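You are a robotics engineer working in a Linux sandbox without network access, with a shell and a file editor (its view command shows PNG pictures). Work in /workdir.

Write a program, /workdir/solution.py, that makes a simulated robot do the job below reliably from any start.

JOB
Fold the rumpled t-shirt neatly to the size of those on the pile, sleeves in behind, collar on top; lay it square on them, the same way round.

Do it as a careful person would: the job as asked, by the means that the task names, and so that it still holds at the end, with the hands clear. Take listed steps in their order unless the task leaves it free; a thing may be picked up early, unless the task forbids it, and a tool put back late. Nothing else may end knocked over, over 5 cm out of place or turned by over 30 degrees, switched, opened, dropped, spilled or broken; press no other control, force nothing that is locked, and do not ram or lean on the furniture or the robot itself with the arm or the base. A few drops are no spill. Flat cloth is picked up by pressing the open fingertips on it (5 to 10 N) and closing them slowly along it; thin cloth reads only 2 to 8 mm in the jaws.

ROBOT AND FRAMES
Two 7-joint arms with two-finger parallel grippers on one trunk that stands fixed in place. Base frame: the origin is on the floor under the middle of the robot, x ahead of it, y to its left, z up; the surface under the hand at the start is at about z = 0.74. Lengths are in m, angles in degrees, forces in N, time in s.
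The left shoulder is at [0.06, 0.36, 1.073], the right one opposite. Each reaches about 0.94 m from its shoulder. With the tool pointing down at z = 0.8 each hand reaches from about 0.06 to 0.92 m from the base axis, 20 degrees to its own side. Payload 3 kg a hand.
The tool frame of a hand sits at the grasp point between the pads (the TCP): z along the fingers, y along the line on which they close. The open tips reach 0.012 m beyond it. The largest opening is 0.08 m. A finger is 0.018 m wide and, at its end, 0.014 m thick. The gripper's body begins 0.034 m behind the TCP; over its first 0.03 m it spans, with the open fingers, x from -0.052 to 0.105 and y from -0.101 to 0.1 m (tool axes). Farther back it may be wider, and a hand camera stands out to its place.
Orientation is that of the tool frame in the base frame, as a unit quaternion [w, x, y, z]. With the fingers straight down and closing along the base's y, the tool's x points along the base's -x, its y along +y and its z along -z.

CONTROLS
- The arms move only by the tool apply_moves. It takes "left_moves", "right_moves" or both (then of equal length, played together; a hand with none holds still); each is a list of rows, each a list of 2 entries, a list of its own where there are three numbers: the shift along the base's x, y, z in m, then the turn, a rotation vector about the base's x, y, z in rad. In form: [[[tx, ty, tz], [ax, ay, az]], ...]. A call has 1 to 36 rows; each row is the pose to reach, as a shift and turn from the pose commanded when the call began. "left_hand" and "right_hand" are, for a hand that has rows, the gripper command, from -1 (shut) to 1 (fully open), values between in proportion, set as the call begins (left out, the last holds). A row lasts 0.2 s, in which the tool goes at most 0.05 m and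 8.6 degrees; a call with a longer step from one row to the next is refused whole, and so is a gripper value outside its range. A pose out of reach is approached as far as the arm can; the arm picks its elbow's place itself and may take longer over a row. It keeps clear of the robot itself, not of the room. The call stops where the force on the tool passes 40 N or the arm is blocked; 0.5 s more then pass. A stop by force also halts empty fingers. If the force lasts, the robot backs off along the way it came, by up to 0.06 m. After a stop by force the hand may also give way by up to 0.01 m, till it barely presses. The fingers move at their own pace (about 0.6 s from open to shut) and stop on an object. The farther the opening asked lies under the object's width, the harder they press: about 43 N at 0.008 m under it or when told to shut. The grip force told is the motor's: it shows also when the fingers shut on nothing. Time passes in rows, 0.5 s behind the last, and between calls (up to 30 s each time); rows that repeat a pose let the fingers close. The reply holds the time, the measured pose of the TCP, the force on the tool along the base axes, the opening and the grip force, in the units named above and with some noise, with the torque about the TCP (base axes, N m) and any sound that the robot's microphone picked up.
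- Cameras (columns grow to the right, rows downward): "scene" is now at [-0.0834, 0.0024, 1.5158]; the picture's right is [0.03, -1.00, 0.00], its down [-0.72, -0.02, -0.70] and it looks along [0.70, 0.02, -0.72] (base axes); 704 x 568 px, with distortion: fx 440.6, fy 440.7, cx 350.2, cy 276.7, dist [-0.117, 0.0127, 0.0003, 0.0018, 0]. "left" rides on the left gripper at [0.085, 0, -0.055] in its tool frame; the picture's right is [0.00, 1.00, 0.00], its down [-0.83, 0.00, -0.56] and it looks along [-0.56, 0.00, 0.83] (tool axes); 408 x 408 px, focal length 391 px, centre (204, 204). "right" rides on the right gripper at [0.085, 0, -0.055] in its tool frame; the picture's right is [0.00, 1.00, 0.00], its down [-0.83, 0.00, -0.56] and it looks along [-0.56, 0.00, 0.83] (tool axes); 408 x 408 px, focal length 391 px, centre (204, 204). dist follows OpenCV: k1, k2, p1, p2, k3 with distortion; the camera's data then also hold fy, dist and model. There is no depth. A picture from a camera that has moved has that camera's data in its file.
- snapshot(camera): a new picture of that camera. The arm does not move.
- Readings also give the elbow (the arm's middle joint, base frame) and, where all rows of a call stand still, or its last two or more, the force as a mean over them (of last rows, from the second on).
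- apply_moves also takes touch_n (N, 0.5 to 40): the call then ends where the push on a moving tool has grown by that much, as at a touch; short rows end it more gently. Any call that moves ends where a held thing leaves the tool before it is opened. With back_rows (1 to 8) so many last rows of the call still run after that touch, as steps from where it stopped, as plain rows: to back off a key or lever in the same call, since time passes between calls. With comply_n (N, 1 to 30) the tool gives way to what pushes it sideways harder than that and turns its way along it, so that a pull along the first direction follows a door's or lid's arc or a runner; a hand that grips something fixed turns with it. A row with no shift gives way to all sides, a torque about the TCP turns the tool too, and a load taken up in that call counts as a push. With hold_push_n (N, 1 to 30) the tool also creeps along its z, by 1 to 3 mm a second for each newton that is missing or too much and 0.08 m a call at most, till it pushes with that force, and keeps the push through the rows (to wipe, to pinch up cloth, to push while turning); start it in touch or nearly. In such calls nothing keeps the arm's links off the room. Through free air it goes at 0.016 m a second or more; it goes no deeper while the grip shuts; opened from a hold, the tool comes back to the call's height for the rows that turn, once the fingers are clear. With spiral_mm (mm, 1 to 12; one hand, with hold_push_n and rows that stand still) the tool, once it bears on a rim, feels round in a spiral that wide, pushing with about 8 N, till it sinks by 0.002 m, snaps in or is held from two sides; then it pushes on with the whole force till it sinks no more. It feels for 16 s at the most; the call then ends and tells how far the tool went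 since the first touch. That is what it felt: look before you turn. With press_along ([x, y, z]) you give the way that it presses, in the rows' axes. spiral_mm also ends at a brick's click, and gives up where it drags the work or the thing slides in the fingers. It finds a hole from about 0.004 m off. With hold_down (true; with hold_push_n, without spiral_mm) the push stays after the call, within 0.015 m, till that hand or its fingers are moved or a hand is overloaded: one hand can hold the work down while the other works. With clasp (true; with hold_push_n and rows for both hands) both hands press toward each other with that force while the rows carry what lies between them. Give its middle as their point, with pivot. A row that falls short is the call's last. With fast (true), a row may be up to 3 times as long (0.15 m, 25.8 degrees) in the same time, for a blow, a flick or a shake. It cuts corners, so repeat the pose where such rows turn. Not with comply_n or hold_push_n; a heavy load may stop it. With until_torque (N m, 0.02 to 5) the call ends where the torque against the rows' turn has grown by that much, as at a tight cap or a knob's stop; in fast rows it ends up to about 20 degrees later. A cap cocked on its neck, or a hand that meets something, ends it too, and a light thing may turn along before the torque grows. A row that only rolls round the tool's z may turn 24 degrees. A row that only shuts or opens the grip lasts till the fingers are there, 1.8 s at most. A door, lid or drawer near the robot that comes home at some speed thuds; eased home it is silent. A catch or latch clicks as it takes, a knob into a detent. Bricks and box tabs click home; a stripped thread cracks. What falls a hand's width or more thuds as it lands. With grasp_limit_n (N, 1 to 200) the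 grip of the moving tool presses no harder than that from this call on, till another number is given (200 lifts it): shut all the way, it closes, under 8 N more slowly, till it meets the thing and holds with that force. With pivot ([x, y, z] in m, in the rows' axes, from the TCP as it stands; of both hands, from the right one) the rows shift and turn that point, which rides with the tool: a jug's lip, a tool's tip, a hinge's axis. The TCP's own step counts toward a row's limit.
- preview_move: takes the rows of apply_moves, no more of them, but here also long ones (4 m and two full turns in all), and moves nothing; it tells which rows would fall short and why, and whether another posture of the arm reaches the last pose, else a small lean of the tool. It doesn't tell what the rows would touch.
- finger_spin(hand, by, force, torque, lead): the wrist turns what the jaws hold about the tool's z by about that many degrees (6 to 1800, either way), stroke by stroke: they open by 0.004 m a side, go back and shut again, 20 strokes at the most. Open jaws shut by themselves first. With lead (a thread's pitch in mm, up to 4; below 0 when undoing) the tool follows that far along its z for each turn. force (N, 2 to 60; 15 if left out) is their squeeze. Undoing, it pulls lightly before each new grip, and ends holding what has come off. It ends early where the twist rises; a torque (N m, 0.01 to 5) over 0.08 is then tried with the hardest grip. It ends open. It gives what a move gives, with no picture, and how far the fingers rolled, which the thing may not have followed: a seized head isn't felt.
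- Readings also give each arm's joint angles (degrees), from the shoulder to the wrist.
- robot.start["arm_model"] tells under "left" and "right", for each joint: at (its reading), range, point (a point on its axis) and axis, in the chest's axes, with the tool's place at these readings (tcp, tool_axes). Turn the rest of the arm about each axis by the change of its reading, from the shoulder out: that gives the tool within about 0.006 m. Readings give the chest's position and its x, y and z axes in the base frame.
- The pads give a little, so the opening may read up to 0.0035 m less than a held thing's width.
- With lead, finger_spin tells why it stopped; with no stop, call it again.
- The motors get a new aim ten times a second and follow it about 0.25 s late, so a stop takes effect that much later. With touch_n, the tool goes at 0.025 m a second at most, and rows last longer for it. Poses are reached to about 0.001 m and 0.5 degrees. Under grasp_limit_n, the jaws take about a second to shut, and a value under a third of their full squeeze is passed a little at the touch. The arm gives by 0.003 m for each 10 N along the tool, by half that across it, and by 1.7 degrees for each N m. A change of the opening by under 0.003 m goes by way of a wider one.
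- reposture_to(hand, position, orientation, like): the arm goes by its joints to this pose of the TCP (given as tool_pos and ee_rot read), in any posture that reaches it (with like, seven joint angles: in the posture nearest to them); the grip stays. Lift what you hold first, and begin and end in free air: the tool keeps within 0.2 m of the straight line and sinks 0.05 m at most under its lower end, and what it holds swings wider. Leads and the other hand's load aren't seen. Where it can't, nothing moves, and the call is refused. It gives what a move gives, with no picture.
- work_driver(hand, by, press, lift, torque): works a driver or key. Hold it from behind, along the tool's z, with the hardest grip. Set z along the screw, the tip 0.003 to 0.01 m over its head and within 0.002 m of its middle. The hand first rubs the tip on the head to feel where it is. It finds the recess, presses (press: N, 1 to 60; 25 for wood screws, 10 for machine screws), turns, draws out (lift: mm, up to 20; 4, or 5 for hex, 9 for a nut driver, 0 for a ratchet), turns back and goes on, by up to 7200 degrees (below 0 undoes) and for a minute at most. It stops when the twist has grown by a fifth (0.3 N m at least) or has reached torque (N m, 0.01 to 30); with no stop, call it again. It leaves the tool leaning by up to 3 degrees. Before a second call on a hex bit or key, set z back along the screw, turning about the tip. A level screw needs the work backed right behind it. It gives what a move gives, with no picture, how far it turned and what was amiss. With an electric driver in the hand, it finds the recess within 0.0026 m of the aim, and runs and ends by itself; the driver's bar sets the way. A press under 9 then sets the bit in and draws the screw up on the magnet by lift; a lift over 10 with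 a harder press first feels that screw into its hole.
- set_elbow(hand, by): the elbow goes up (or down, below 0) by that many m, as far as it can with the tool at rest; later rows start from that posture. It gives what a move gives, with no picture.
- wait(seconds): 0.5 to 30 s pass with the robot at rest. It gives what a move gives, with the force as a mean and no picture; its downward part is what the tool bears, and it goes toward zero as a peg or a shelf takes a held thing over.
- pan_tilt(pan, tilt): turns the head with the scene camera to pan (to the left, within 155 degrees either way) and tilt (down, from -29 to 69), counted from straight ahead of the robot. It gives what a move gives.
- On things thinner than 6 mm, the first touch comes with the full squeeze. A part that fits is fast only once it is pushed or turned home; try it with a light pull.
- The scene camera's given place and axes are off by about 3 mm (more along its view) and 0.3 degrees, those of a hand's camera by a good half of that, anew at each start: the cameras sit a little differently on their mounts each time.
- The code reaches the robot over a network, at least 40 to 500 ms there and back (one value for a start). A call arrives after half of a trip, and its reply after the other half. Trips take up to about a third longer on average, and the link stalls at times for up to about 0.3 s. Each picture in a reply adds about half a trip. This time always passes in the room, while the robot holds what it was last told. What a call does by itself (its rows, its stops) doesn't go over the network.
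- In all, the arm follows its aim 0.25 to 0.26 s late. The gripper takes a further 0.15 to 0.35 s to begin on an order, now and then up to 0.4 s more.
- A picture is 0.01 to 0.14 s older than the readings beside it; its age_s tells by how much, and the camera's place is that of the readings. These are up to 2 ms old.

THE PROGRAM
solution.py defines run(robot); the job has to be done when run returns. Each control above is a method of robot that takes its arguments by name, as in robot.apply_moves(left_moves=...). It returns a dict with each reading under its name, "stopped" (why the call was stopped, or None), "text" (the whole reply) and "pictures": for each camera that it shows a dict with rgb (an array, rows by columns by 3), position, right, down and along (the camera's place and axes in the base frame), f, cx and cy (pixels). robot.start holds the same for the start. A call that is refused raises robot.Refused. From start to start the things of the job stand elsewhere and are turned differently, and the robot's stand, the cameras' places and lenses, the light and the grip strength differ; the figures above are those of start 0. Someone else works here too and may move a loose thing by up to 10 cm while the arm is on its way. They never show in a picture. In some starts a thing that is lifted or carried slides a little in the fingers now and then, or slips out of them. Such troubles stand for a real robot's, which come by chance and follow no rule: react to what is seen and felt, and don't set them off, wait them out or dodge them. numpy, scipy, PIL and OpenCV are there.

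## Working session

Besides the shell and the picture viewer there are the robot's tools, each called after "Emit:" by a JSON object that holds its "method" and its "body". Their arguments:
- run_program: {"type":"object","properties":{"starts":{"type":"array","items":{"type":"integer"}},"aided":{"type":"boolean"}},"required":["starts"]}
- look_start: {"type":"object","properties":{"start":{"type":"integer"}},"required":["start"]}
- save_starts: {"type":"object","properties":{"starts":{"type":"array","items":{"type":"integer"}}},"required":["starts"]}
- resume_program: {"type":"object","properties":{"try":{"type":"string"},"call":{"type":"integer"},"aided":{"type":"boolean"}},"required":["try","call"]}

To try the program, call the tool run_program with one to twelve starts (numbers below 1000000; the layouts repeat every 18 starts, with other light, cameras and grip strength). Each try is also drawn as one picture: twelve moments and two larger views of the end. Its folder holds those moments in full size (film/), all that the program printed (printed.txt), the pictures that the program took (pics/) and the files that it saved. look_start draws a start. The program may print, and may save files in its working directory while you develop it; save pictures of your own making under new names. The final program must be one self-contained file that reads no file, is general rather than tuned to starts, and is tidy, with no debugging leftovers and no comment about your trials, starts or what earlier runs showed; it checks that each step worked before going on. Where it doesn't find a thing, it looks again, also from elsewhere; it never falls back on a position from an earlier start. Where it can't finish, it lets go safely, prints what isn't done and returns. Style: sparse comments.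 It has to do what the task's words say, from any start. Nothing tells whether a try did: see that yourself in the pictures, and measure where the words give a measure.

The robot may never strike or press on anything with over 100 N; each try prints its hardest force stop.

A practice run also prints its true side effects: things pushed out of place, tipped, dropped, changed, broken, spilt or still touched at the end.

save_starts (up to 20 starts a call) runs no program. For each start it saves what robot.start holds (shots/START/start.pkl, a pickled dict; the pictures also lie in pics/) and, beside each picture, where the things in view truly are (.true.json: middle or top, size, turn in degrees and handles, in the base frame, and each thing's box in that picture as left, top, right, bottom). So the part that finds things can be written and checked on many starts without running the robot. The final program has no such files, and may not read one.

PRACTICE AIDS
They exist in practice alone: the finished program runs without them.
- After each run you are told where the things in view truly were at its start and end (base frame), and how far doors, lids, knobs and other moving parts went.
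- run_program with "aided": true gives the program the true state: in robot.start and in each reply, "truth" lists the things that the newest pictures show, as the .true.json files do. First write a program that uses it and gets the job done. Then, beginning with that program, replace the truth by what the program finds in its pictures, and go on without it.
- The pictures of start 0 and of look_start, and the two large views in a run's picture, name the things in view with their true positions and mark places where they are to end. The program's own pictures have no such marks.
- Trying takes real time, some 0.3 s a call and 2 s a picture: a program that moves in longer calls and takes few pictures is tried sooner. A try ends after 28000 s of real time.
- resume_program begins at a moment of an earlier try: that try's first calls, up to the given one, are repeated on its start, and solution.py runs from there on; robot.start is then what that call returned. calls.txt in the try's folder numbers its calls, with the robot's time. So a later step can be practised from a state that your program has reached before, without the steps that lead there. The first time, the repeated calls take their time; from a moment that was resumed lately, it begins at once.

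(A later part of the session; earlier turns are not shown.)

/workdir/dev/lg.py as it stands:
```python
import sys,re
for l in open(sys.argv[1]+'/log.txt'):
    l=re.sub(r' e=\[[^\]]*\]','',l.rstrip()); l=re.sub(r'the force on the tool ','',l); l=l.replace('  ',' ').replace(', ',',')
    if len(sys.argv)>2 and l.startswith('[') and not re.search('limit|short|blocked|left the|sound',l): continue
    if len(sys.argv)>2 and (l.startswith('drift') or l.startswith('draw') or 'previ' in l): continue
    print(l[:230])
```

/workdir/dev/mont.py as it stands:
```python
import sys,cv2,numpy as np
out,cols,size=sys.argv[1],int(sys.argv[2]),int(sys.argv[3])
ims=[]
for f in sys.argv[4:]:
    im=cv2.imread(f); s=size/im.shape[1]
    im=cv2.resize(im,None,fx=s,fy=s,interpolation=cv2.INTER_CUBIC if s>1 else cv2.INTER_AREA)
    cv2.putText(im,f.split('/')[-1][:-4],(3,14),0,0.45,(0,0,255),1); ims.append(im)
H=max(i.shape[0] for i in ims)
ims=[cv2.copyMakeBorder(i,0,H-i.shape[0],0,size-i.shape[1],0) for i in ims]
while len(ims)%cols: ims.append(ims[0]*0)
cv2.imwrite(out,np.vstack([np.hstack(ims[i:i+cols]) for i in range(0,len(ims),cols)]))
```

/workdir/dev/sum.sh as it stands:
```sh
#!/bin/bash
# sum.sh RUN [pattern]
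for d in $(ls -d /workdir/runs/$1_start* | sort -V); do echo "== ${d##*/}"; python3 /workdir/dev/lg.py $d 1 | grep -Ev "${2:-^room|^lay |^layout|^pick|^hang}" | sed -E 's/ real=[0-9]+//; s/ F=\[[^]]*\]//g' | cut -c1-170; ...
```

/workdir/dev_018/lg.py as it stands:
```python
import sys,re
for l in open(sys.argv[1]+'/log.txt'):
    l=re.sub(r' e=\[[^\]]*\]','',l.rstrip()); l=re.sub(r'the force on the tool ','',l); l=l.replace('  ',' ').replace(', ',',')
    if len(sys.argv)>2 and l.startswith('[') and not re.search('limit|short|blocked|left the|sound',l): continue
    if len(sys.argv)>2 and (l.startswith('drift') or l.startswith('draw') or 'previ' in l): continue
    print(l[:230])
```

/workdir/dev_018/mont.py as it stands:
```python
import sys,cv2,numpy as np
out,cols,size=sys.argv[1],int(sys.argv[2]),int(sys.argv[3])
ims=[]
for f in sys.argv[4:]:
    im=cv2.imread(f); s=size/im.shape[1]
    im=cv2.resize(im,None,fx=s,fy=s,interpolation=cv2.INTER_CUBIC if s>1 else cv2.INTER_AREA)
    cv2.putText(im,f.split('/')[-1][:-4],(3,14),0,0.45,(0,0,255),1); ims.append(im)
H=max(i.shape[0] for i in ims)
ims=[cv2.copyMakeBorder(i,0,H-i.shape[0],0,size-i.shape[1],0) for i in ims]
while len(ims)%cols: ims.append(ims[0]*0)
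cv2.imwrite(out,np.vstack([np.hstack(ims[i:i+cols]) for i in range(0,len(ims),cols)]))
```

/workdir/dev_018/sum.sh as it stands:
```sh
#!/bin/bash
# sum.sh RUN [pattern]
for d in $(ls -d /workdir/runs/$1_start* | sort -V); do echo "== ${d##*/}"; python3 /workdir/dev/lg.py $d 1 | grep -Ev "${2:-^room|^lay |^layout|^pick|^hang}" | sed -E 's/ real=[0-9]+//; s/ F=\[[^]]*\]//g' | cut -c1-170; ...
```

Emit:
{"method": "run_program", "body": {"starts": [54,55,56,57,58,59,60,62,63,65,66,67]}}

```text
start 54: the program ran to its end; ended at 374 s after 203 calls; force stops 0; side effects: none; picture: runs/019_start54/film.png
truly, at the start (base frame, m): teal t-shirt middle [0.662, -0.037, 0.762]; folded teal t-shirt middle [0.615, -0.329, 0.771], turned -89.0 degrees; folded teal t-shirt middle [0.625, -0.325, 0.75], turned -91.0 degrees; power resistor block middle [0.565, -0.541, 0.762], turned -90.0 degrees; capacitor block middle [0.63, -0.541, 0.766], turned -90.0 degrees; diode block middle [0.695, -0.541, 0.76], turned 90.0 degrees; diode block middle [0.565, -0.593, 0.76], turned -90.0 degrees; toggle block middle [0.63, -0.593, 0.765], turned 90.0 degrees; yellow lamp block middle [0.76, -0.541, 0.763], turned -90.0 degrees
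truly, at the end (base frame, m): teal t-shirt middle [0.537, -0.236, 0.77]; power resistor block middle [0.565, -0.541, 0.762], turned -90.0 degrees; diode block middle [0.565, -0.593, 0.76], turned -90.0 degrees; capacitor block middle [0.63, -0.541, 0.766], turned -90.0 degrees; toggle block middle [0.63, -0.593, 0.765], turned 90.0 degrees; dimmer block middle [0.695, -0.593, 0.764], turned -90.0 degrees; diode block middle [0.695, -0.541, 0.76], turned 90.0 degrees

start 55: the program ran to its end; ended at 301 s after 142 calls; force stops 0; side effects: none; picture: runs/019_start55/film.png
truly, at the start (base frame, m): teal t-shirt middle [0.593, -0.026, 0.762]; folded teal t-shirt middle [0.515, -0.329, 0.771], turned -89.0 degrees; folded teal t-shirt middle [0.525, -0.325, 0.75], turned -91.0 degrees; capacitor block middle [0.53, -0.541, 0.766], turned -90.0 degrees; power resistor block middle [0.465, -0.541, 0.762], turned -90.0 degrees; diode block middle [0.595, -0.541, 0.76], turned 90.0 degrees; yellow lamp block middle [0.66, -0.541, 0.763], turned -90.0 degrees; toggle block middle [0.53, -0.593, 0.765], turned 90.0 degrees; dimmer block middle [0.595, -0.593, 0.764], turned -90.0 degrees; diode block middle [0.465, -0.593, 0.76], turned -90.0 degrees; power resistor block middle [0.725, -0.541, 0.762], turned -90.0 degrees; buzzer block middle [0.66, -0.593, 0.762], turned -90.0 degrees; switch block middle [0.625, 0.405, 0.749], turned -90.0 degrees; saddle clip middle [0.685, 0.405, 0.749], turned -90.0 degrees; bulb block middle [0.725, -0.593, 0.766], turned 90.0 degrees; buggy motor middle [0.755, 0.432, 0.747], turned -180.0 degrees
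truly, at the end (base frame, m): teal t-shirt middle [0.5, -0.055, 0.752]; folded teal t-shirt middle [0.515, -0.329, 0.771], turned -89.0 degrees; folded teal t-shirt middle [0.525, -0.325, 0.75], turned -91.0 degrees; power resistor block middle [0.725, -0.541, 0.762], turned -90.0 degrees; bulb block middle [0.725, -0.593, 0.766], turned 90.0 degrees; switch block middle [0.625, 0.405, 0.749], turned -90.0 degrees; saddle clip middle [0.685, 0.405, 0.749], turned -90.0 degrees

start 56: the program ran to its end; ended at 433 s after 255 calls; force stops 0; side effects: none; picture: runs/019_start56/film.png
truly, at the start (base frame, m): teal t-shirt middle [0.675, -0.027, 0.762]; folded teal t-shirt middle [0.615, -0.28, 0.771], turned -89.0 degrees; folded teal t-shirt middle [0.625, -0.276, 0.75], turned -91.0 degrees
truly, at the end (base frame, m): teal t-shirt middle [0.567, -0.22, 0.781]; diode block middle [0.565, -0.543, 0.76], turned -90.0 degrees; power resistor block middle [0.565, -0.491, 0.762], turned -90.0 degrees; toggle block middle [0.63, -0.543, 0.765], turned 90.0 degrees; capacitor block middle [0.63, -0.491, 0.766], turned -90.0 degrees; dimmer block middle [0.695, -0.543, 0.764], turned -90.0 degrees; diode block middle [0.695, -0.491, 0.76], turned 90.0 degrees

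start 57: the program ran to its end; ended at 437 s after 219 calls; force stops 0; side effects: none; picture: runs/019_start57/film.png
truly, at the start (base frame, m): teal t-shirt middle [0.649, 0.061, 0.762]; folded teal t-shirt middle [0.565, -0.229, 0.771], turned -89.0 degrees; folded teal t-shirt middle [0.575, -0.225, 0.75], turned -91.0 degrees; switch block middle [0.675, 0.505, 0.749], turned -90.0 degrees; capacitor block middle [0.58, -0.441, 0.766], turned -90.0 degrees; diode block middle [0.645, -0.441, 0.76], turned 90.0 degrees; power resistor block middle [0.515, -0.441, 0.762], turned -90.0 degrees; saddle clip middle [0.735, 0.505, 0.749], turned -90.0 degrees; yellow lamp block middle [0.71, -0.441, 0.763], turned -90.0 degrees; toggle block middle [0.58, -0.493, 0.765], turned 90.0 degrees; dimmer block middle [0.645, -0.493, 0.764], turned -90.0 degrees; diode block middle [0.515, -0.493, 0.76], turned -90.0 degrees; power resistor block middle [0.775, -0.441, 0.762], turned -90.0 degrees; buzzer block middle [0.71, -0.493, 0.762], turned -90.0 degrees; buggy motor middle [0.805, 0.532, 0.747], turned -180.0 degrees
truly, at the end (base frame, m): teal t-shirt middle [0.509, -0.166, 0.777]; diode block middle [0.515, -0.493, 0.76], turned -90.0 degrees; power resistor block middle [0.515, -0.441, 0.762], turned -90.0 degrees; toggle block middle [0.58, -0.493, 0.765], turned 90.0 degrees; capacitor block middle [0.58, -0.441, 0.766], turned -90.0 degrees; dimmer block middle [0.645, -0.493, 0.764], turned -90.0 degrees; diode block middle [0.645, -0.441, 0.76], turned 90.0 degrees; switch block middle [0.675, 0.505, 0.749], turned -90.0 degrees; buzzer block middle [0.71, -0.493, 0.762], turned -90.0 degrees

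start 58: the program ran to its end; ended at 436 s after 226 calls; force stops 0; side effects: none; picture: runs/019_start58/film.png
truly, at the start (base frame, m): teal t-shirt middle [0.58, -0.037, 0.762]; folded teal t-shirt middle [0.565, -0.28, 0.771], turned -89.0 degrees; folded teal t-shirt middle [0.575, -0.276, 0.75], turned -91.0 degrees; capacitor block middle [0.58, -0.491, 0.766], turned -90.0 degrees; diode block middle [0.645, -0.491, 0.76], turned 90.0 degrees; power resistor block middle [0.515, -0.491, 0.762], turned -90.0 degrees; yellow lamp block middle [0.71, -0.491, 0.763], turned -90.0 degrees; toggle block middle [0.58, -0.543, 0.765], turned 90.0 degrees; dimmer block middle [0.645, -0.543, 0.764], turned -90.0 degrees; power resistor block middle [0.775, -0.491, 0.762], turned -90.0 degrees; diode block middle [0.515, -0.543, 0.76], turned -90.0 degrees; buzzer block middle [0.71, -0.543, 0.762], turned -90.0 degrees; bulb block middle [0.775, -0.543, 0.766], turned 90.0 degrees; switch block middle [0.675, 0.455, 0.749], turned -90.0 degrees; saddle clip middle [0.735, 0.455, 0.749], turned -90.0 degrees
truly, at the end (base frame, m): teal t-shirt middle [0.506, -0.208, 0.775]; diode block middle [0.515, -0.543, 0.76], turned -90.0 degrees; power resistor block middle [0.515, -0.491, 0.762], turned -90.0 degrees; toggle block middle [0.58, -0.543, 0.765], turned 90.0 degrees; capacitor block middle [0.58, -0.491, 0.766], turned -90.0 degrees; dimmer block middle [0.645, -0.543, 0.764], turned -90.0 degrees; diode block middle [0.645, -0.491, 0.76], turned 90.0 degrees; switch block middle [0.675, 0.455, 0.749], turned -90.0 degrees; buzzer block middle [0.71, -0.543, 0.762], turned -90.0 degrees; yellow lamp block middle [0.71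, -0.491, 0.763], turned -90.0 degrees

start 59: the program ran to its end; ended at 401 s after 229 calls; force stops 0; side effects: none; picture: runs/019_start59/film.png
truly, at the start (base frame, m): teal t-shirt middle [0.719, 0.063, 0.762]; folded teal t-shirt middle [0.665, -0.28, 0.771], turned -89.0 degrees; folded teal t-shirt middle [0.675, -0.276, 0.75], turned -91.0 degrees; power resistor block middle [0.615, -0.491, 0.762], turned -90.0 degrees
truly, at the end (base frame, m): teal t-shirt middle [0.627, -0.233, 0.786]; diode block middle [0.615, -0.543, 0.76], turned -90.0 degrees; power resistor block middle [0.615, -0.491, 0.762], turned -90.0 degrees; toggle block middle [0.68, -0.543, 0.765], turned 90.0 degrees; capacitor block middle [0.68, -0.491, 0.766], turned -90.0 degrees

start 60: the program ran to its end; ended at 335 s after 203 calls; force stops 0; side effects: none; picture: runs/019_start60/film.png
truly, at the start (base frame, m): teal t-shirt middle [0.531, -0.027, 0.762]; folded teal t-shirt middle [0.465, -0.33, 0.771], turned -89.0 degrees; saddle clip middle [0.635, 0.405, 0.749], turned -90.0 degrees; switch block middle [0.575, 0.405, 0.749], turned -90.0 degrees; folded teal t-shirt middle [0.475, -0.326, 0.75], turned -91.0 degrees; buggy motor middle [0.705, 0.432, 0.747], turned 180.0 degrees; pusher propeller middle [0.785, 0.39, 0.746], turned -90.0 degrees; roof panel middle [0.785, 0.512, 0.754], turned -90.0 degrees; capacitor block middle [0.48, -0.541, 0.766], turned -90.0 degrees; diode block middle [0.545, -0.541, 0.76], turned 90.0 degrees; power resistor block middle [0.415, -0.541, 0.762], turned -90.0 degrees; yellow lamp block middle [0.61, -0.541, 0.763], turned -90.0 degrees
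truly, at the end (base frame, m): teal t-shirt middle [0.432, -0.254, 0.777]; capacitor block middle [0.48, -0.541, 0.766], turned -90.0 degrees; toggle block middle [0.48, -0.593, 0.765], turned 90.0 degrees; power resistor block middle [0.415, -0.541, 0.762], turned -90.0 degrees; dimmer block middle [0.545, -0.593, 0.764], turned -90.0 degrees; diode block middle [0.545, -0.541, 0.76], turned 90.0 degrees; diode block middle [0.415, -0.593, 0.76], turned -90.0 degrees; yellow lamp block middle [0.61, -0.541, 0.763], turned -90.0 degrees; buzzer block middle [0.61, -0.593, 0.762], turned -90.0 degrees; switch block middle [0.575, 0.405, 0.749], turned -90.0 degrees; power resistor block middle [0.675, -0.541, 0.762], turned -90.0 degrees; bulb block middle [0.675, -0.593, 0.766], turned 90.0 degrees; saddle clip middle [0.635, 0.405, 0.749], turned -90.0 degrees; folded teal t-shirt middle [0.465, -0.33, 0.771], turned -89.0 degrees

start 62: the program ran to its end; ended at 368 s after 218 calls; force stops 0; side effects: none; picture: runs/019_start62/film.png
truly, at the start (base frame, m): teal t-shirt middle [0.59, -0.116, 0.762]; folded teal t-shirt middle [0.515, -0.429, 0.771], turned -89.0 degrees; folded teal t-shirt middle [0.525, -0.425, 0.75], turned -91.0 degrees; switch block middle [0.625, 0.305, 0.749], turned -90.0 degrees; power resistor block middle [0.465, -0.641, 0.762], turned -90.0 degrees; capacitor block middle [0.53, -0.641, 0.766], turned -90.0 degrees; diode block middle [0.595, -0.641, 0.76], turned 90.0 degrees; saddle clip middle [0.685, 0.305, 0.749], turned -90.0 degrees; diode block middle [0.465, -0.693, 0.76], turned -90.0 degrees; toggle block middle [0.53, -0.693, 0.765], turned 90.0 degrees; yellow lamp block middle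 [0.66, -0.641, 0.763], turned -90.0 degrees; dimmer block middle [0.595, -0.693, 0.764], turned -90.0 degrees
truly, at the end (base frame, m): teal t-shirt middle [0.48, -0.38, 0.787]; folded teal t-shirt middle [0.515, -0.43, 0.771], turned -89.0 degrees; folded teal t-shirt middle [0.525, -0.425, 0.75], turned -91.0 degrees

start 63: the program ran to its end; ended at 424 s after 229 calls; force stops 0; side effects: none; picture: runs/019_start63/film.png
truly, at the start (base frame, m): teal t-shirt middle [0.693, -0.079, 0.762]; folded teal t-shirt middle [0.665, -0.379, 0.771], turned -89.0 degrees; folded teal t-shirt middle [0.675, -0.375, 0.75], turned -91.0 degrees; power resistor block middle [0.615, -0.591, 0.762], turned -90.0 degrees; capacitor block middle [0.68, -0.591, 0.766], turned -90.0 degrees; diode block middle [0.615, -0.643, 0.76], turned -90.0 degrees; switch block middle [0.775, 0.355, 0.749], turned -90.0 degrees; diode block middle [0.745, -0.591, 0.76], turned 90.0 degrees; toggle block middle [0.68, -0.643, 0.765], turned 90.0 degrees; saddle clip middle [0.835, 0.355, 0.749], turned -90.0 degrees; dimmer block middle [0.745, -0.643, 0.764], turned -90.0 degrees; yellow lamp block middle [0.81, -0.591, 0.763], turned -90.0 degrees; buzzer block middle [0.81, -0.643, 0.762], turned -90.0 degrees
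truly, at the end (base frame, m): teal t-shirt middle [0.616, -0.32, 0.782]; power resistor block middle [0.615, -0.591, 0.762], turned -90.0 degrees; diode block middle [0.615, -0.643, 0.76], turned -90.0 degrees; capacitor block middle [0.68, -0.591, 0.766], turned -90.0 degrees; toggle block middle [0.68, -0.643, 0.765], turned 90.0 degrees

start 65: the program ran to its end; ended at 433 s after 220 calls; force stops 2, the hardest at 40 N; side effects: none; picture: runs/019_start65/film.png
truly, at the start (base frame, m): teal t-shirt middle [0.64, -0.182, 0.762]; folded teal t-shirt middle [0.615, -0.479, 0.771], turned -89.0 degrees; folded teal t-shirt middle [0.625, -0.475, 0.75], turned -91.0 degrees; switch block middle [0.725, 0.255, 0.749], turned -90.0 degrees; saddle clip middle [0.785, 0.255, 0.749], turned -90.0 degrees; power resistor block middle [0.565, -0.691, 0.762], turned -90.0 degrees; capacitor block middle [0.63, -0.691, 0.766], turned -90.0 degrees
truly, at the end (base frame, m): teal t-shirt middle [0.543, -0.402, 0.777]; folded teal t-shirt middle [0.615, -0.479, 0.771], turned -89.0 degrees; folded teal t-shirt middle [0.625, -0.475, 0.75], turned -91.0 degrees

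start 66: the program ran to its end; ended at 441 s after 274 calls; force stops 0; side effects: none; picture: runs/019_start66/film.png
truly, at the start (base frame, m): teal t-shirt middle [0.535, -0.031, 0.762]; folded teal t-shirt middle [0.565, -0.329, 0.771], turned -89.0 degrees; folded teal t-shirt middle [0.575, -0.325, 0.75], turned -91.0 degrees; switch block middle [0.675, 0.405, 0.749], turned -90.0 degrees; capacitor block middle [0.58, -0.541, 0.766], turned -90.0 degrees; power resistor block middle [0.515, -0.541, 0.762], turned -90.0 degrees; diode block middle [0.645, -0.541, 0.76], turned 90.0 degrees; saddle clip middle [0.735, 0.405, 0.749], turned -90.0 degrees
truly, at the end (base frame, m): teal t-shirt middle [0.503, 0.018, 0.753]; power resistor block middle [0.515, -0.541, 0.762], turned -90.0 degrees; diode block middle [0.515, -0.593, 0.76], turned -90.0 degrees; capacitor block middle [0.58, -0.541, 0.766], turned -90.0 degrees; toggle block middle [0.58, -0.593, 0.765], turned 90.0 degrees; dimmer block middle [0.645, -0.593, 0.764], turned -90.0 degrees; diode block middle [0.645, -0.541, 0.76], turned 90.0 degrees; yellow lamp block middle [0.71, -0.541, 0.763], turned -90.0 degrees; buzzer block middle [0.71, -0.593, 0.762], turned -90.0 degrees; folded teal t-shirt middle [0.565, -0.329, 0.771], turned -89.0 degrees; folded teal t-shirt middle [0.575, -0.325, 0.75], turned -91.0 degrees

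start 67: the program ran to its end; ended at 419 s after 229 calls; force stops 0; side effects: none; picture: runs/019_start67/film.png
truly, at the start (base frame, m): teal t-shirt middle [0.582, -0.068, 0.762]; folded teal t-shirt middle [0.515, -0.379, 0.771], turned -89.0 degrees; folded teal t-shirt middle [0.525, -0.375, 0.75], turned -91.0 degrees; saddle clip middle [0.685, 0.355, 0.749], turned -90.0 degrees; switch block middle [0.625, 0.355, 0.749], turned -90.0 degrees; diode block middle [0.595, -0.591, 0.76], turned 90.0 degrees; capacitor block middle [0.53, -0.591, 0.766], turned -90.0 degrees; yellow lamp block middle [0.66, -0.591, 0.763], turned -90.0 degrees; power resistor block middle [0.465, -0.591, 0.762], turned -90.0 degrees; buggy motor middle [0.755, 0.382, 0.747], turned -180.0 degrees; power resistor block middle [0.725, -0.591, 0.762], turned -90.0 degrees; pusher propeller middle [0.835, 0.34, 0.746], turned -90.0 degrees; dimmer block middle [0.595, -0.643, 0.764], turned -90.0 degrees; toggle block middle [0.53, -0.643, 0.765], turned 90.0 degrees; buzzer block middle [0.66, -0.643, 0.762], turned -90.0 degrees; diode block middle [0.465, -0.643, 0.76], turned -90.0 degrees
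truly, at the end (base frame, m): teal t-shirt middle [0.48, -0.326, 0.785]; power resistor block middle [0.465, -0.591, 0.762], turned -90.0 degrees; capacitor block middle [0.53, -0.591, 0.766], turned -90.0 degrees; diode block middle [0.465, -0.643, 0.76], turned -90.0 degrees; toggle block middle [0.53, -0.643, 0.765], turned 90.0 degrees; diode block middle [0.595, -0.591, 0.76], turned 90.0 degrees; dimmer block middle [0.595, -0.643, 0.764], turned -90.0 degrees; folded teal t-shirt middle [0.515, -0.38, 0.771], turned -89.0 degrees; yellow lamp block middle [0.66, -0.591, 0.763], turned -90.0 degrees; buzzer block middle [0.66, -0.643, 0.762], turned -90.0 degrees; folded teal t-shirt middle [0.525, -0.375, 0.75], turned -91.0 degrees; switch block middle [0.625, 0.355, 0.749], turned -90.0 degrees; power resistor block middle [0.725, -0.591, 0.762], turned -90.0 degrees
```

```bash
cd /workdir; cat > dev/s.sh <<'E'
#!/bin/bash
/workdir/dev/sum.sh $1 "${2:-^room|^lay_|^posture|^hang|^pile |^crease|^layout}" | sed -E 's/l:\[[^]]*\] w=[0-9.]+ r:\[[^]]*\] w=[0-9.]+//; s/\[\[(left|right).*//' | awk '/^==/{printf "\n%s\n",$0;next}{printf "%s | ",$0}'
E
chmod +x dev/s.sh; dev/s.sh 019 '^room|^lay_|^posture|^hang|^pile |^crease|^layout|^check [12]'; f=""; for s in 56 57 60 62; do for t in package_left lifted over laid; do f="$f $(ls runs/019_start$s/d*$t*.png | tail -1)"; done; f="$f $(ls runs/019_start$s/d*_top_*.png | sed -n 2p)"; done; python3 dev/mont.py /tmp/m.png 5 320 $f
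```

```text
== 019_start54
STEP ends | STEP edge 1.899 0.316 0.45 | STEP crease 0.022 | STEP turn 1 0.046  | STEP turn 2 2.946  | check 3 0.955 0.008 0.0 -85.688 [0.0,0.0,0.0,0.18,0.179] | package 0.178 0.209 -85.834 0.037 | STEP swivel -93.134  | check 3 0.953 0.007 0.0 -176.48 [0.0,0.0,0.0,0.181,0.181] | package 0.179 0.211 -176.384 0.037 | STEP carry 0.933  | way [5,0.04] | TROUBLE no print shows on the pile | TROUBLE no print shows on the pile | TROUBLE no print shows on the pile | TROUBLE no print shows on the pile | TROUBLE no print shows on the pile | TROUBLE no print shows on the pile | TROUBLE no print shows on the pile | TROUBLE no print shows on the pile | TROUBLE no print shows on the pile | 
== 019_start55
STEP ends | STEP edge 1.714 0.311 0.45 | STEP edge -0.933 0.37 0.4 | STEP crease 0.002 | STEP turn 1 0.033  | STEP turn 2 2.508  | [132] apply t=288.4 ["right hand out of reach,approached as far as the arm can: row 4 (row 4: the arm would meet the robot's body; short by 0.018 m and 0.0 degrees)"] l:[ | [133] apply t=290.3 ["right hand out of reach,approached as far as the arm can: row 1 (row 1: the arm would meet the robot's body; short by 0.029 m and 7.0 degrees)"] l:[ | TROUBLE a move ended 0.397 m short (out of reach) | [134] apply t=291.5 ["right hand out of reach,approached as far as the arm can: row 1 (row 1: the arm would meet the robot's body; short by 0.004 m and 0.0 degrees)"] l:[ | TROUBLE a move ended 0.397 m short (out of reach) | [135] apply t=292.8 ["right hand out of reach,approached as far as the arm can: row 1 (row 1: the arm would meet the robot's body; short by 0.004 m and 0.0 degrees)"] l:[ | TROUBLE a move ended 0.397 m short (out of reach) | [136] apply t=294.0 ["right hand out of reach,approached as far as the arm can: row 1 (row 1: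 the arm would meet the robot's body; short by 0.004 m and 0.0 degrees)"] l:[ | TROUBLE a move ended 0.397 m short (out of reach) | [137] apply t=295.1 ["right hand out of reach,approached as far as the arm can: row 1 (row 1: the arm would meet the robot's body; short by 0.003 m and 0.0 degrees)"] l:[ | TROUBLE a move ended 0.397 m short (out of reach) | [138] apply t=296.3 ["right hand out of reach,approached as far as the arm can: row 1 (row 1: the arm would meet the robot's body; short by 0.004 m and 0.0 degrees)"] l:[ | TROUBLE a move ended 0.397 m short (out of reach) | [139] apply t=297.5 ["right hand out of reach,approached as far as the arm can: row 1 (row 1: the arm would meet the robot's body; short by 0.004 m and 0.0 degrees)"] l:[ | TROUBLE a move ended 0.397 m short (out of reach) | [140] apply t=298.7 ["right hand out of reach,approached as far as the arm can: row 1 (row 1: the arm would meet the robot's body; short by 0.004 m and 0.0 degrees)"] l:[ | TROUBLE a move ended 0.397 m short (out of reach) | [141] apply t=299.8 ["right hand out of reach,approached as far as the arm can: row 1 (row 1: the arm would meet the robot's body; short by 0.004 m and 0.0 degrees)"] l:[ | TROUBLE a move ended 0.397 m short (out of reach) | [142] apply t=301.0 ["right hand out of reach,approached as far as the arm can: row 1 (row 1: the arm would meet the robot's body; short by 0.003 m and 0.0 degrees)"] l:[ | TROUBLE a move ended 0.397 m short (out of reach) | 
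== 019_start56
STEP ends | TROUBLE the trailing tip is out of reach | STEP ends | TROUBLE the fingers shut on nothing | STEP ends | [68] apply t=107.9 stopped in row 6 (left hand): the held thing left the tool; the comman  | TROUBLE the cloth slipped out of a hand | STEP ends | STEP edge 3.604 0.306 0.45 | STEP edge -0.664 0.37 0.4 | STEP crease 0.0 | STEP turn 1 0.02  | STEP turn 2 2.143  | check 3 0.931 0.011 0.0 94.846 [0.0,0.0,0.0,0.175,0.183] | package 0.176 0.216 94.03 0.038 | STEP swivel 87.215  | check 3 0.935 0.01 0.0 -179.02 [0.0,0.0,0.0,0.183,0.189] | package 0.184 0.216 -179.606 0.039 | STEP carry 0.7  | way [25,0.0] | TROUBLE no print shows on the pile | TROUBLE no print shows on the pile | TROUBLE no print shows on the pile | TROUBLE no print shows on the pile | 
== 019_start57
STEP ends | TROUBLE the fingers shut on nothing | STEP ends | STEP edge 0.966 0.324 0.45 | STEP edge -2.175 0.37 0.4 | STEP crease 0.002 | STEP turn 1 0.036  | STEP turn 2 2.754  | check 3 0.956 0.011 0.0 92.444 [0.0,0.0,0.0,0.18,0.181] | package 0.18 0.216 92.917 0.038 | STEP swivel 88.319  | check 3 0.931 0.014 0.0 179.894 [0.0,0.0,0.0,0.187,0.185] | package 0.184 0.21 179.832 0.038 | STEP carry 0.7  | way [0,0.0] | TROUBLE no print shows on the pile | TROUBLE no print shows on the pile | TROUBLE no print shows on the pile | TROUBLE no print shows on the pile | TROUBLE no print shows on the pile | TROUBLE no print shows on the pile | 
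== 019_start58
STEP ends | STEP ends | STEP edge 2.901 0.306 0.45 | STEP edge -1.631 0.37 0.4 | STEP crease 0.0 | STEP turn 1 0.023  | STEP turn 2 2.826  | check 3 0.958 0.006 0.0 89.997 [0.0,0.0,0.0,0.181,0.181] | package 0.178 0.209 90.019 0.037 | STEP swivel 91.106  | check 3 0.964 0.005 0.0 179.926 [0.0,0.0,0.0,0.179,0.179] | package 0.178 0.213 179.488 0.038 | STEP carry 0.933  | way [5,0.0] | TROUBLE no print shows on the pile | TROUBLE no print shows on the pile | TROUBLE no print shows on the pile | TROUBLE no print shows on the pile | TROUBLE no print shows on the pile | 
== 019_start59
STEP ends | STEP edge 2.722 0.306 0.45 | STEP edge 1.653 0.37 0.4 | STEP edge -1.616 0.37 0.4 | STEP crease 0.0 | STEP turn 1 0.268  | STEP turn 2 2.972  | check 3 0.936 0.01 0.0 -87.194 [0.0,0.0,0.0,0.183,0.187] | package 0.181 0.217 -87.201 0.038 | STEP swivel -91.958  | check 3 0.947 0.009 0.0 -177.772 [0.0,0.0,0.0,0.184,0.183] | package 0.182 0.219 -177.034 0.038 | STEP carry 0.7  | way [40,0.0] | TROUBLE no print shows on the pile | TROUBLE no print shows on the pile | TROUBLE no print shows on the pile | TROUBLE no print shows on the pile | TROUBLE no print shows on the pile | TROUBLE no print shows on the pile | TROUBLE no print shows on the pile | 
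== 019_start60
STEP ends | STEP edge 1.432 0.306 0.45 | STEP crease 0.034 | STEP turn 1 0.032  | STEP turn 2 2.547  | check 3 0.96 0.008 0.0 -91.787 [0.0,0.0,0.0,0.183,0.181] | package 0.18 0.214 -91.945 0.038 | STEP swivel -86.807  | check 3 0.95 0.01 0.0 -176.036 [0.0,0.0,0.0,0.184,0.184] | package 0.182 0.219 -175.454 0.039 | STEP carry 0.7  | way [0,0.0] | TROUBLE no print shows on the pile | TROUBLE no print shows on the pile | TROUBLE no print shows on the pile | TROUBLE no print shows on the pile | TROUBLE no print shows on the pile | TROUBLE no print shows on the pile | TROUBLE no print shows on the pile | TROUBLE no print shows on the pile | TROUBLE no print shows on the pile | 
== 019_start62
STEP ends | STEP edge 0.738 0.312 0.45 | STEP edge -1.984 0.37 0.4 | STEP crease 0.001 | STEP turn 1 0.053  | STEP turn 2 2.852  | check 3 0.943 0.012 0.0 88.941 [0.0,0.0,0.0,0.185,0.185] | package 0.184 0.218 88.584 0.039 | STEP swivel 92.902  | check 3 0.942 0.011 0.0 -178.735 [0.0,0.0,0.0,0.187,0.188] | package 0.185 0.218 -179.51 0.04 | STEP carry 0.7  | way [30,0.0] | TROUBLE no print shows on the pile | TROUBLE no print shows on the pile | TROUBLE no print shows on the pile | TROUBLE no print shows on the pile | TROUBLE no print shows on the pile | TROUBLE no print shows on the pile | TROUBLE no print shows on the pile | TROUBLE no print shows on the pile | 
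== 019_start63
STEP ends | STEP edge 1.521 0.306 0.45 | STEP edge 0.816 0.37 0.4 | STEP edge -2.463 0.37 0.4 | STEP crease 0.0 | STEP turn 1 0.038  | STEP turn 2 2.886  | [145] apply t=265.4 ['left hand out of reach,approached as far as the arm can: row 19 (row 19: the arm would meet the other arm; short by 0.006 m and 2.0 degrees)'] l:[0. | check 3 0.95 0.008 0.0 -88.93 [0.0,0.0,0.0,0.183,0.189] | package 0.184 0.215 -89.655 0.039 | STEP swivel -89.019  | check 3 0.952 0.007 0.0 -178.184 [0.0,0.0,0.0,0.185,0.185] | package 0.183 0.217 -178.4 0.039 | STEP carry 0.7  | way [35,0.01] | TROUBLE no print shows on the pile | TROUBLE no print shows on the pile | TROUBLE no print shows on the pile | TROUBLE no print shows on the pile | TROUBLE no print shows on the pile | TROUBLE no print shows on the pile | TROUBLE no print shows on the pile | 
== 019_start65
STEP ends | [32] apply t=53.8 stopped in row 1 (right hand): passed its limit   | STEP edge 1.64 0.319 0.45 | [53] apply t=93.3 stopped in row 1 (right hand): passed its limit   | STEP edge 1.68 0.37 0.4 | STEP edge -2.279 0.37 0.4 | STEP crease 0.0 | STEP turn 1 0.033  | STEP turn 2 2.491  | check 3 0.949 0.009 0.0 -89.253 [0.0,0.0,0.0,0.183,0.183] | package 0.18 0.222 -88.817 0.039 | STEP swivel -90.018  | check 3 0.944 0.011 0.0 178.912 [0.0,0.0,0.0,0.183,0.187] | package 0.182 0.222 179.898 0.039 | STEP carry 0.7  | way [30,0.05] | TROUBLE no print shows on the pile | TROUBLE no print shows on the pile | TROUBLE no print shows on the pile | TROUBLE no print shows on the pile | TROUBLE no print shows on the pile | 
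== 019_start66
STEP ends | STEP edge 1.018 0.306 0.45 | STEP edge -1.779 0.37 0.4 | STEP edge 0.859 0.37 0.4 | STEP edge 0.963 0.315 0.45 | STEP edge -2.385 0.37 0.4 | STEP crease 0.0 | STEP turn 1 0.034  | STEP turn 2 10.117  | check 3 0.921 0.013 0.0 88.865 [0.0,0.0,0.0,0.179,0.175] | package 0.177 0.211 89.531 0.036 | STEP swivel 91.364  | check 3 0.923 0.01 0.0 179.02 [0.0,0.0,0.0,0.177,0.175] | package 0.174 0.217 179.605 0.036 | STEP carry 0.933  | TROUBLE the fingers shut on nothing | check 3 0.923 0.012 0.0 -175.177 [0.0,0.0,0.0,0.175,0.176] | package 0.175 0.211 -174.384 0.035 | STEP carry 0.933  | TROUBLE the fingers shut on nothing | check 3 0.91 0.012 0.0 -173.573 [0.0,0.0,0.0,0.176,0.174] | package 0.173 0.212 -173.098 0.035 | STEP carry 0.933  | TROUBLE the fingers shut on nothing | STEP ends | [272] apply t=437.6 stopped in row 4 (left hand): the held thing left the tool; the comman  | TROUBLE the cloth slipped out of a hand | 
== 019_start67
STEP ends | TROUBLE the trailing tip is out of reach | STEP ends | STEP edge 1.441 0.309 0.45 | STEP edge 0.647 0.306 0.45 | STEP crease 0.039 | STEP turn 1 0.029  | STEP turn 2 2.061  | check 3 0.938 0.01 0.0 -88.55 [0.0,0.0,0.0,0.185,0.179] | package 0.182 0.213 -89.491 0.038 | STEP swivel -89.681  | check 3 0.948 0.011 0.0 -176.911 [0.0,0.0,0.0,0.179,0.178] | package 0.176 0.217 -177.049 0.038 | STEP carry 0.933  | way [30,0.0] | TROUBLE no print shows on the pile | TROUBLE no print shows on the pile | TROUBLE no print shows on the pile | TROUBLE no print shows on the pile | TROUBLE no print shows on the pile | TROUBLE no print shows on the pile | TROUBLE no print shows on the pile | 
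```

View /tmp/m.png

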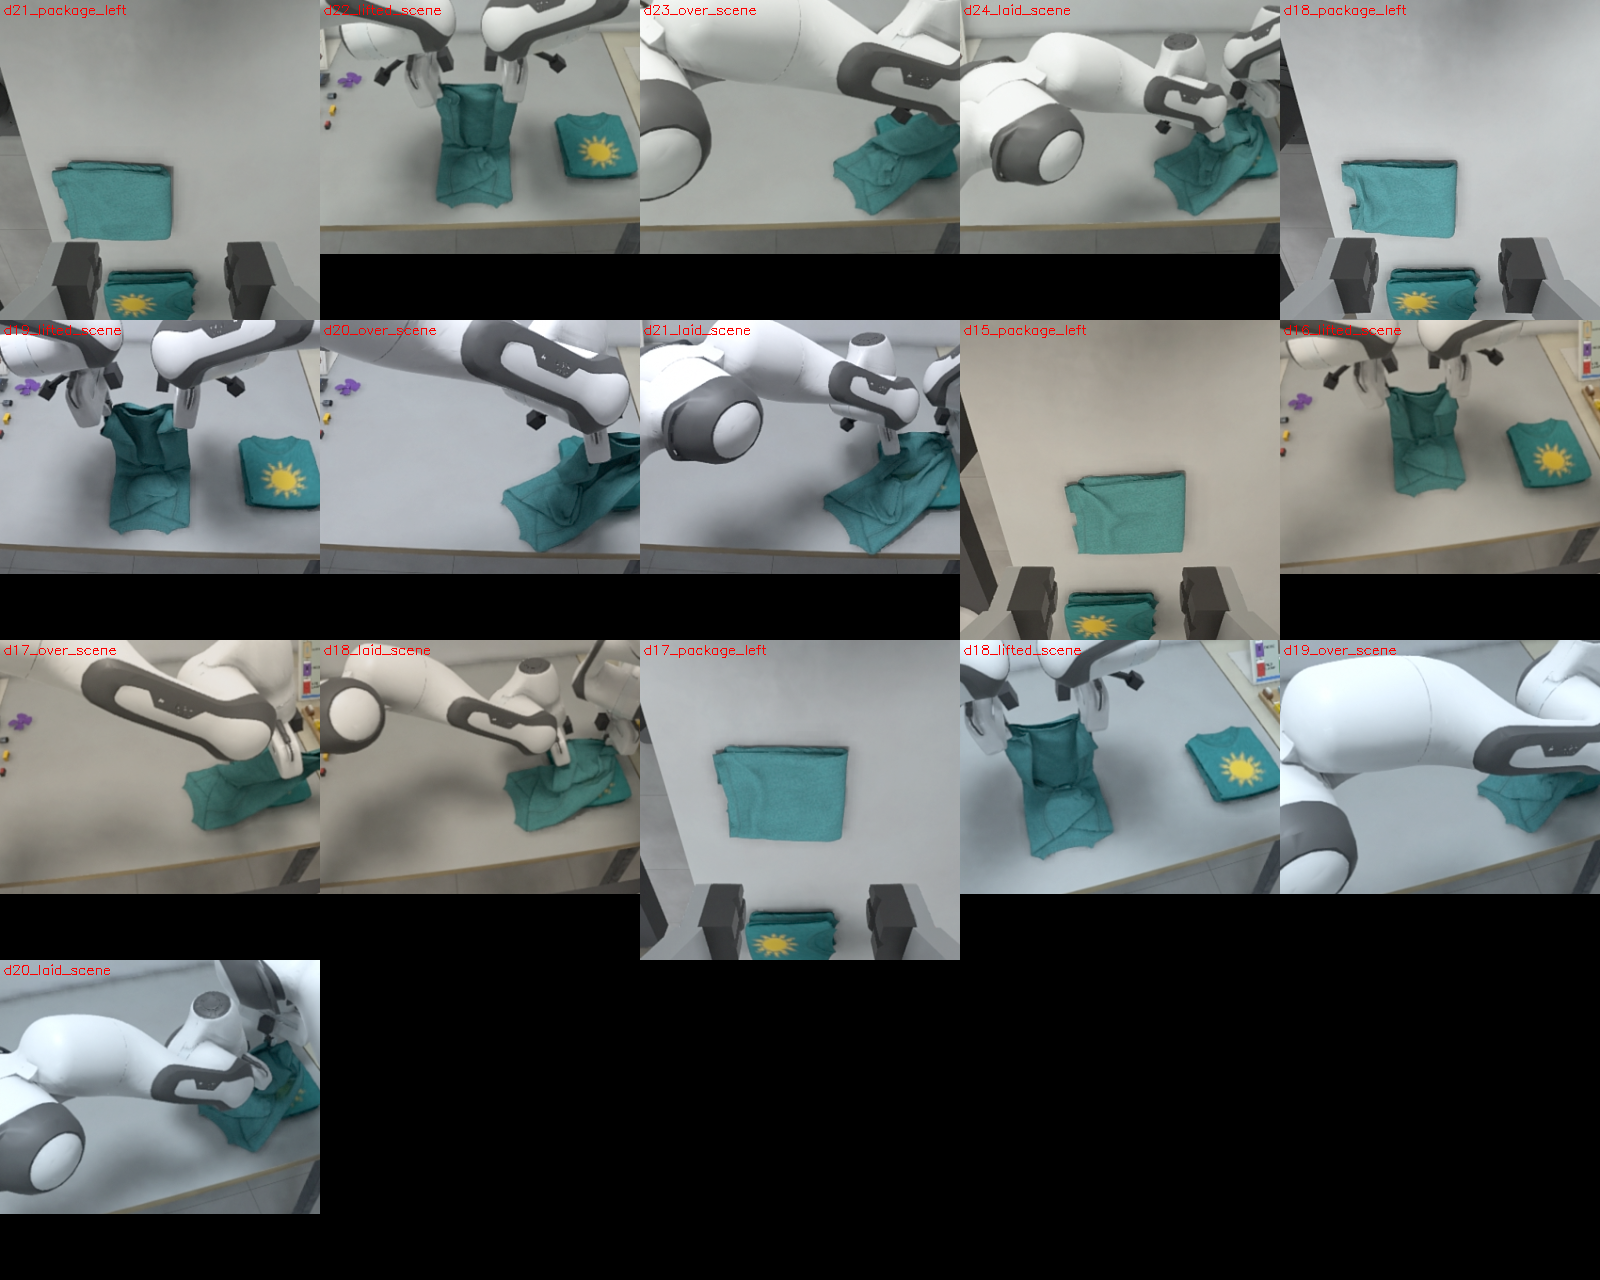

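```bash
cd /workdir; grep -n -A22 "STEP turn 2" runs/019_start55/log.txt | sed -E 's/ F=\[[^]]*\]//g; s/ real=[0-9]+//' | cut -c1-420 | head -18; grep -h posture runs/019_start55/log.txt | tail -4; echo; grep -c "not where" runs/*/log.txt | grep -v ":0"; grep -l "pile moved" runs/*/log.txt; grep -h "^drift" runs/01[6-9]*/log.txt | awk '{print $3}' | python3 -c "
import sys,numpy as np
v=np.array([abs(complex(l)) for l in sys.stdin]); print(len(v),np.percentile(v,[50,90,99,100]))"; grep -h TROUBLE runs/01[6-9]*/log.txt | sed -E 's/[0-9.]+ m/X m/' | sort | uniq -c
```

```text
135:STEP turn 2 2.508 [[left,(0.573+0.242j),-0.484,(-29.999+0.253j)],[right,(0.426+0.245j),-0.484,0j]]
136-[123] apply t=266.2   l:[0.573, 0.241, 0.851] w=42.4 e=[0.28, 0.28, 1.3] r:[0.426, 0.244, 0.854] w=41.8 e=[0.23, -0.14, 1.25]
137-drift left 0.002j 0.011 0.024
138-drift right 0j 0.009 0.009
139-[126] apply t=270.4   l:[0.574, 0.247, 0.769] w=42.4 e=[0.31, 0.26, 1.26] r:[0.425, 0.246, 0.767] w=41.8 e=[0.25, -0.12, 1.2]
140-[127] apply t=272.6   l:[0.567, 0.247, 0.759] w=42.4 e=[0.31, 0.26, 1.26] r:[0.425, 0.246, 0.756] w=41.9 e=[0.25, -0.12, 1.19]
141-[128] apply t=275.3   l:[0.567, 0.246, 0.759] w=2.6 e=[0.31, 0.26, 1.26] r:[0.426, 0.246, 0.756] w=3.4 e=[0.25, -0.12, 1.19]
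142-[129] apply t=281.2   l:[0.563, -0.148, 0.77] w=2.6 e=[0.3, 0.14, 1.14] r:[0.421, -0.147, 0.766] w=3.3 e=[0.13, -0.1, 1.26]
143-[130] apply t=283.1   l:[0.563, -0.148, 0.77] w=41.6 e=[0.3, 0.14, 1.14] r:[0.421, -0.148, 0.766] w=42.3 e=[0.14, -0.1, 1.25]
144-[131] apply t=285.3   l:[0.563, -0.176, 0.84] w=41.5 e=[0.29, 0.15, 1.16] r:[0.421, -0.177, 0.837] w=42.3 e=[0.13, -0.21, 1.35]
145-[132] apply t=288.4  ["right hand out of reach, approached as far as the arm can: row 4 (row 4: the arm would meet the robot's body; short by 0.018 m and 0.0 degrees)"] l:[0.562, -0.029, 0.862] w=41.5 e=[0.27, 0.2, 1.27] r:[0.42, -0.309, 0.859] w=42.3 e=[0.14, -0.31, 1.39]
146-[133] apply t=290.3  ["right hand out of reach, approached as far as the arm can: row 1 (row 1: the arm would meet the robot's body; short by 0.029 m and 7.0 degrees)"] l:[0.561, 0.0, 0.883] w=41.5 e=[0.26, 0.22, 1.29] r:[0.421, -0.309, 0.858] w=42.3 e=[0.14, -0.31, 1.38]
147-TROUBLE a move ended 0.397 m short (out of reach)
148-[134] apply t=291.5  ["right hand out of reach, approached as far as the arm can: row 1 (row 1: the arm would meet the robot's body; short by 0.004 m and 0.0 degrees)"] l:[0.561, 0.0, 0.883] w=41.5 e=[0.26, 0.22, 1.29] r:[0.421, -0.309, 0.858] w=42.3 e=[0.14, -0.31, 1.38]
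149-TROUBLE a move ended 0.397 m short (out of reach)
150-[135] apply t=292.8  ["right hand out of reach, approached as far as the arm can: row 1 (row 1: the arm would meet the robot's body; short by 0.004 m and 0.0 degrees)"] l:[0.561, 0.0, 0.883] w=41.5 e=[0.26, 0.22, 1.29] r:[0.421, -0.309, 0.858] w=42.3 e=[0.14, -0.31, 1.38]
151-TROUBLE a move ended 0.397 m short (out of reach)
152-[136] apply t=294.0  ["right hand out of reach, approached as far as the arm can: row 1 (row 1: the arm would meet the robot's body; short by 0.004 m and 0.0 degrees)"] l:[0.561, 0.0, 0.883] w=41.5 e=[0.26, 0.22, 1.29] r:[0.421, -0.309, 0.858] w=42.3 e=[0.14, -0.31, 1.38]
posture left [7.0,-0.0,-6.0,-0.0,-2.0,0.0,2.0]
posture right [34.0,-2.0,-32.0,0.0,-8.0,0.0,6.0]
posture left [9.0,-1.0,-8.0,0.0,-3.0,0.0,2.0]
posture right [45.0,-4.0,-41.0,-0.0,-11.0,1.0,8.0]

524 [0.002      0.00447214 0.01       0.02690725]
     21 TROUBLE a move ended X m short (out of reach)
     67 TROUBLE no print shows on the pile
      2 TROUBLE the cloth slipped out of a hand
      5 TROUBLE the fingers shut on nothing
      4 TROUBLE the pile was not found
      3 TROUBLE the trailing tip is out of reach
```

```bash
cd /workdir; for s in 56 57 67; do echo == $s; grep -B7 -m2 TROUBLE runs/019_start$s/log.txt | sed -E 's/ F=\[[^]]*\]//g; s/ real=[0-9]+//; s/ e=\[[^]]*\]//g' | cut -c1-200; done; ls runs/019_start56/d0*.png runs/019_start57/d0[1-5]*.png
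```

```text
== 56
[18] apply t=20.5   l:[0.608, 0.055, 0.854] w=42.1 r:[0.48, -0.56, 1.139] w=42.0
drift left 0j 0.025 0.025
[20] apply t=22.6   l:[0.609, 0.056, 0.768] w=42.1 r:[0.48, -0.56, 1.139] w=42.0
[21] apply t=24.4   l:[0.61, 0.056, 0.764] w=41.7 r:[0.48, -0.56, 1.139] w=42.0
[22] apply t=27.9   l:[0.61, 0.055, 0.764] w=3.8 r:[0.48, -0.56, 1.139] w=42.0
[23] apply t=34.7   l:[0.562, 0.354, 0.859] w=3.1 r:[0.48, -0.56, 1.139] w=42.0
[24] apply t=38.0   l:[0.561, 0.354, 0.859] w=3.1 r:[0.642, -0.169, 1.141] w=42.0
TROUBLE the trailing tip is out of reach
--
[35] previ t=None   l:[0.641, 0.354, 1.14] w=42.0 r:[0.642, -0.165, 1.14] w=42.0
[36] apply t=50.7   l:[0.641, 0.354, 1.14] w=42.0 r:[0.479, -0.559, 1.141] w=42.0
[37] apply t=52.9   l:[0.627, 0.411, 0.855] w=42.0 r:[0.48, -0.559, 1.141] w=42.0
drift left (-0.018-0.02j) 0.16 0.265
[39] apply t=54.6   l:[0.611, 0.391, 0.767] w=42.0 r:[0.479, -0.56, 1.14] w=42.0
[40] apply t=56.4   l:[0.611, 0.391, 0.761] w=42.1 r:[0.479, -0.559, 1.14] w=42.0
[41] apply t=58.9   l:[0.611, 0.391, 0.76] w=0.0 r:[0.479, -0.559, 1.14] w=42.0
TROUBLE the fingers shut on nothing
== 57
[16] previ t=None   l:[0.578, 0.399, 1.139] w=42.1 r:[0.578, -0.121, 1.14] w=42.0
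[17] apply t=25.3   l:[0.578, 0.399, 1.14] w=42.1 r:[0.479, -0.559, 1.137] w=42.0
[18] apply t=28.7   l:[0.641, 0.169, 0.854] w=42.1 r:[0.479, -0.559, 1.138] w=42.0
drift left (-0.004+0.002j) 0.029 0.045
[20] apply t=31.2   l:[0.634, 0.172, 0.767] w=42.1 r:[0.479, -0.559, 1.138] w=42.0
[21] apply t=33.4   l:[0.634, 0.172, 0.763] w=41.9 r:[0.479, -0.559, 1.138] w=42.0
[22] apply t=36.2   l:[0.634, 0.171, 0.761] w=0.3 r:[0.479, -0.559, 1.138] w=42.0
TROUBLE the fingers shut on nothing
--
[180] apply t=354.6   l:[0.631, -0.157, 0.81] w=2.9 r:[0.636, -0.305, 0.809] w=4.2
[182] apply t=357.1   l:[0.631, -0.157, 0.81] w=42.1 r:[0.636, -0.305, 0.808] w=42.1
[183] apply t=359.2   l:[0.658, -0.155, 0.88] w=42.1 r:[0.661, -0.304, 0.878] w=42.1
[184] apply t=363.1   l:[0.577, 0.4, 1.139] w=42.1 r:[0.578, -0.12, 1.141] w=42.1
posture left [3.0,-0.0,-1.0,0.0,0.0,0.0,2.0]
posture right [4.0,-2.0,-6.0,2.0,1.0,-1.0,-2.0]
[185] apply t=365.0   l:[0.577, 0.4, 1.139] w=42.1 r:[0.563, -0.337, 1.099] w=42.1
TROUBLE no print shows on the pile
== 67
[18] apply t=24.1   l:[0.502, 0.003, 0.855] w=41.6 r:[0.479, -0.56, 1.142] w=42.1
drift left 0j 0.021 0.021
[20] apply t=26.2   l:[0.502, 0.002, 0.767] w=42.1 r:[0.479, -0.559, 1.142] w=42.1
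[21] apply t=28.2   l:[0.502, 0.002, 0.763] w=42.1 r:[0.479, -0.559, 1.142] w=42.1
[22] apply t=30.5   l:[0.503, 0.002, 0.764] w=4.0 r:[0.479, -0.559, 1.142] w=42.1
[23] apply t=37.6   l:[0.452, 0.263, 0.86] w=3.1 r:[0.479, -0.559, 1.142] w=42.1
[24] apply t=40.5   l:[0.452, 0.263, 0.86] w=3.1 r:[0.532, -0.269, 1.14] w=42.1
TROUBLE the trailing tip is out of reach
--
[184] apply t=336.4   l:[0.538, -0.283, 0.809] w=2.5 r:[0.61, -0.405, 0.813] w=2.5
[186] apply t=338.5   l:[0.538, -0.283, 0.809] w=41.6 r:[0.61, -0.405, 0.813] w=42.3
[187] apply t=340.4   l:[0.561, -0.27, 0.878] w=41.6 r:[0.633, -0.39, 0.881] w=42.3
[188] apply t=344.0   l:[0.532, 0.253, 1.141] w=41.6 r:[0.532, -0.27, 1.139] w=42.3
posture left [-12.0,0.0,13.0,-0.0,3.0,-0.0,-1.0]
posture right [-3.0,-0.0,1.0,0.0,0.0,0.0,-2.0]
[189] apply t=346.5   l:[0.532, 0.254, 1.141] w=41.6 r:[0.514, -0.484, 1.103] w=42.3
TROUBLE no print shows on the pile
runs/019_start56/d01_top_right.png
runs/019_start56/d02_survey.png
runs/019_start56/d03_survey.png
runs/019_start56/d04_survey.png
runs/019_start56/d05_tip.png
runs/019_start56/d06_survey.png
runs/019_start56/d07_tip.png
runs/019_start56/d08_hang_scene.png
runs/019_start56/d09_survey.png
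runs/019_start57/d01_top_right.png
runs/019_start57/d02_survey.png
runs/019_start57/d03_survey.png
runs/019_start57/d04_tip.png
runs/019_start57/d05_hang_scene.png
```

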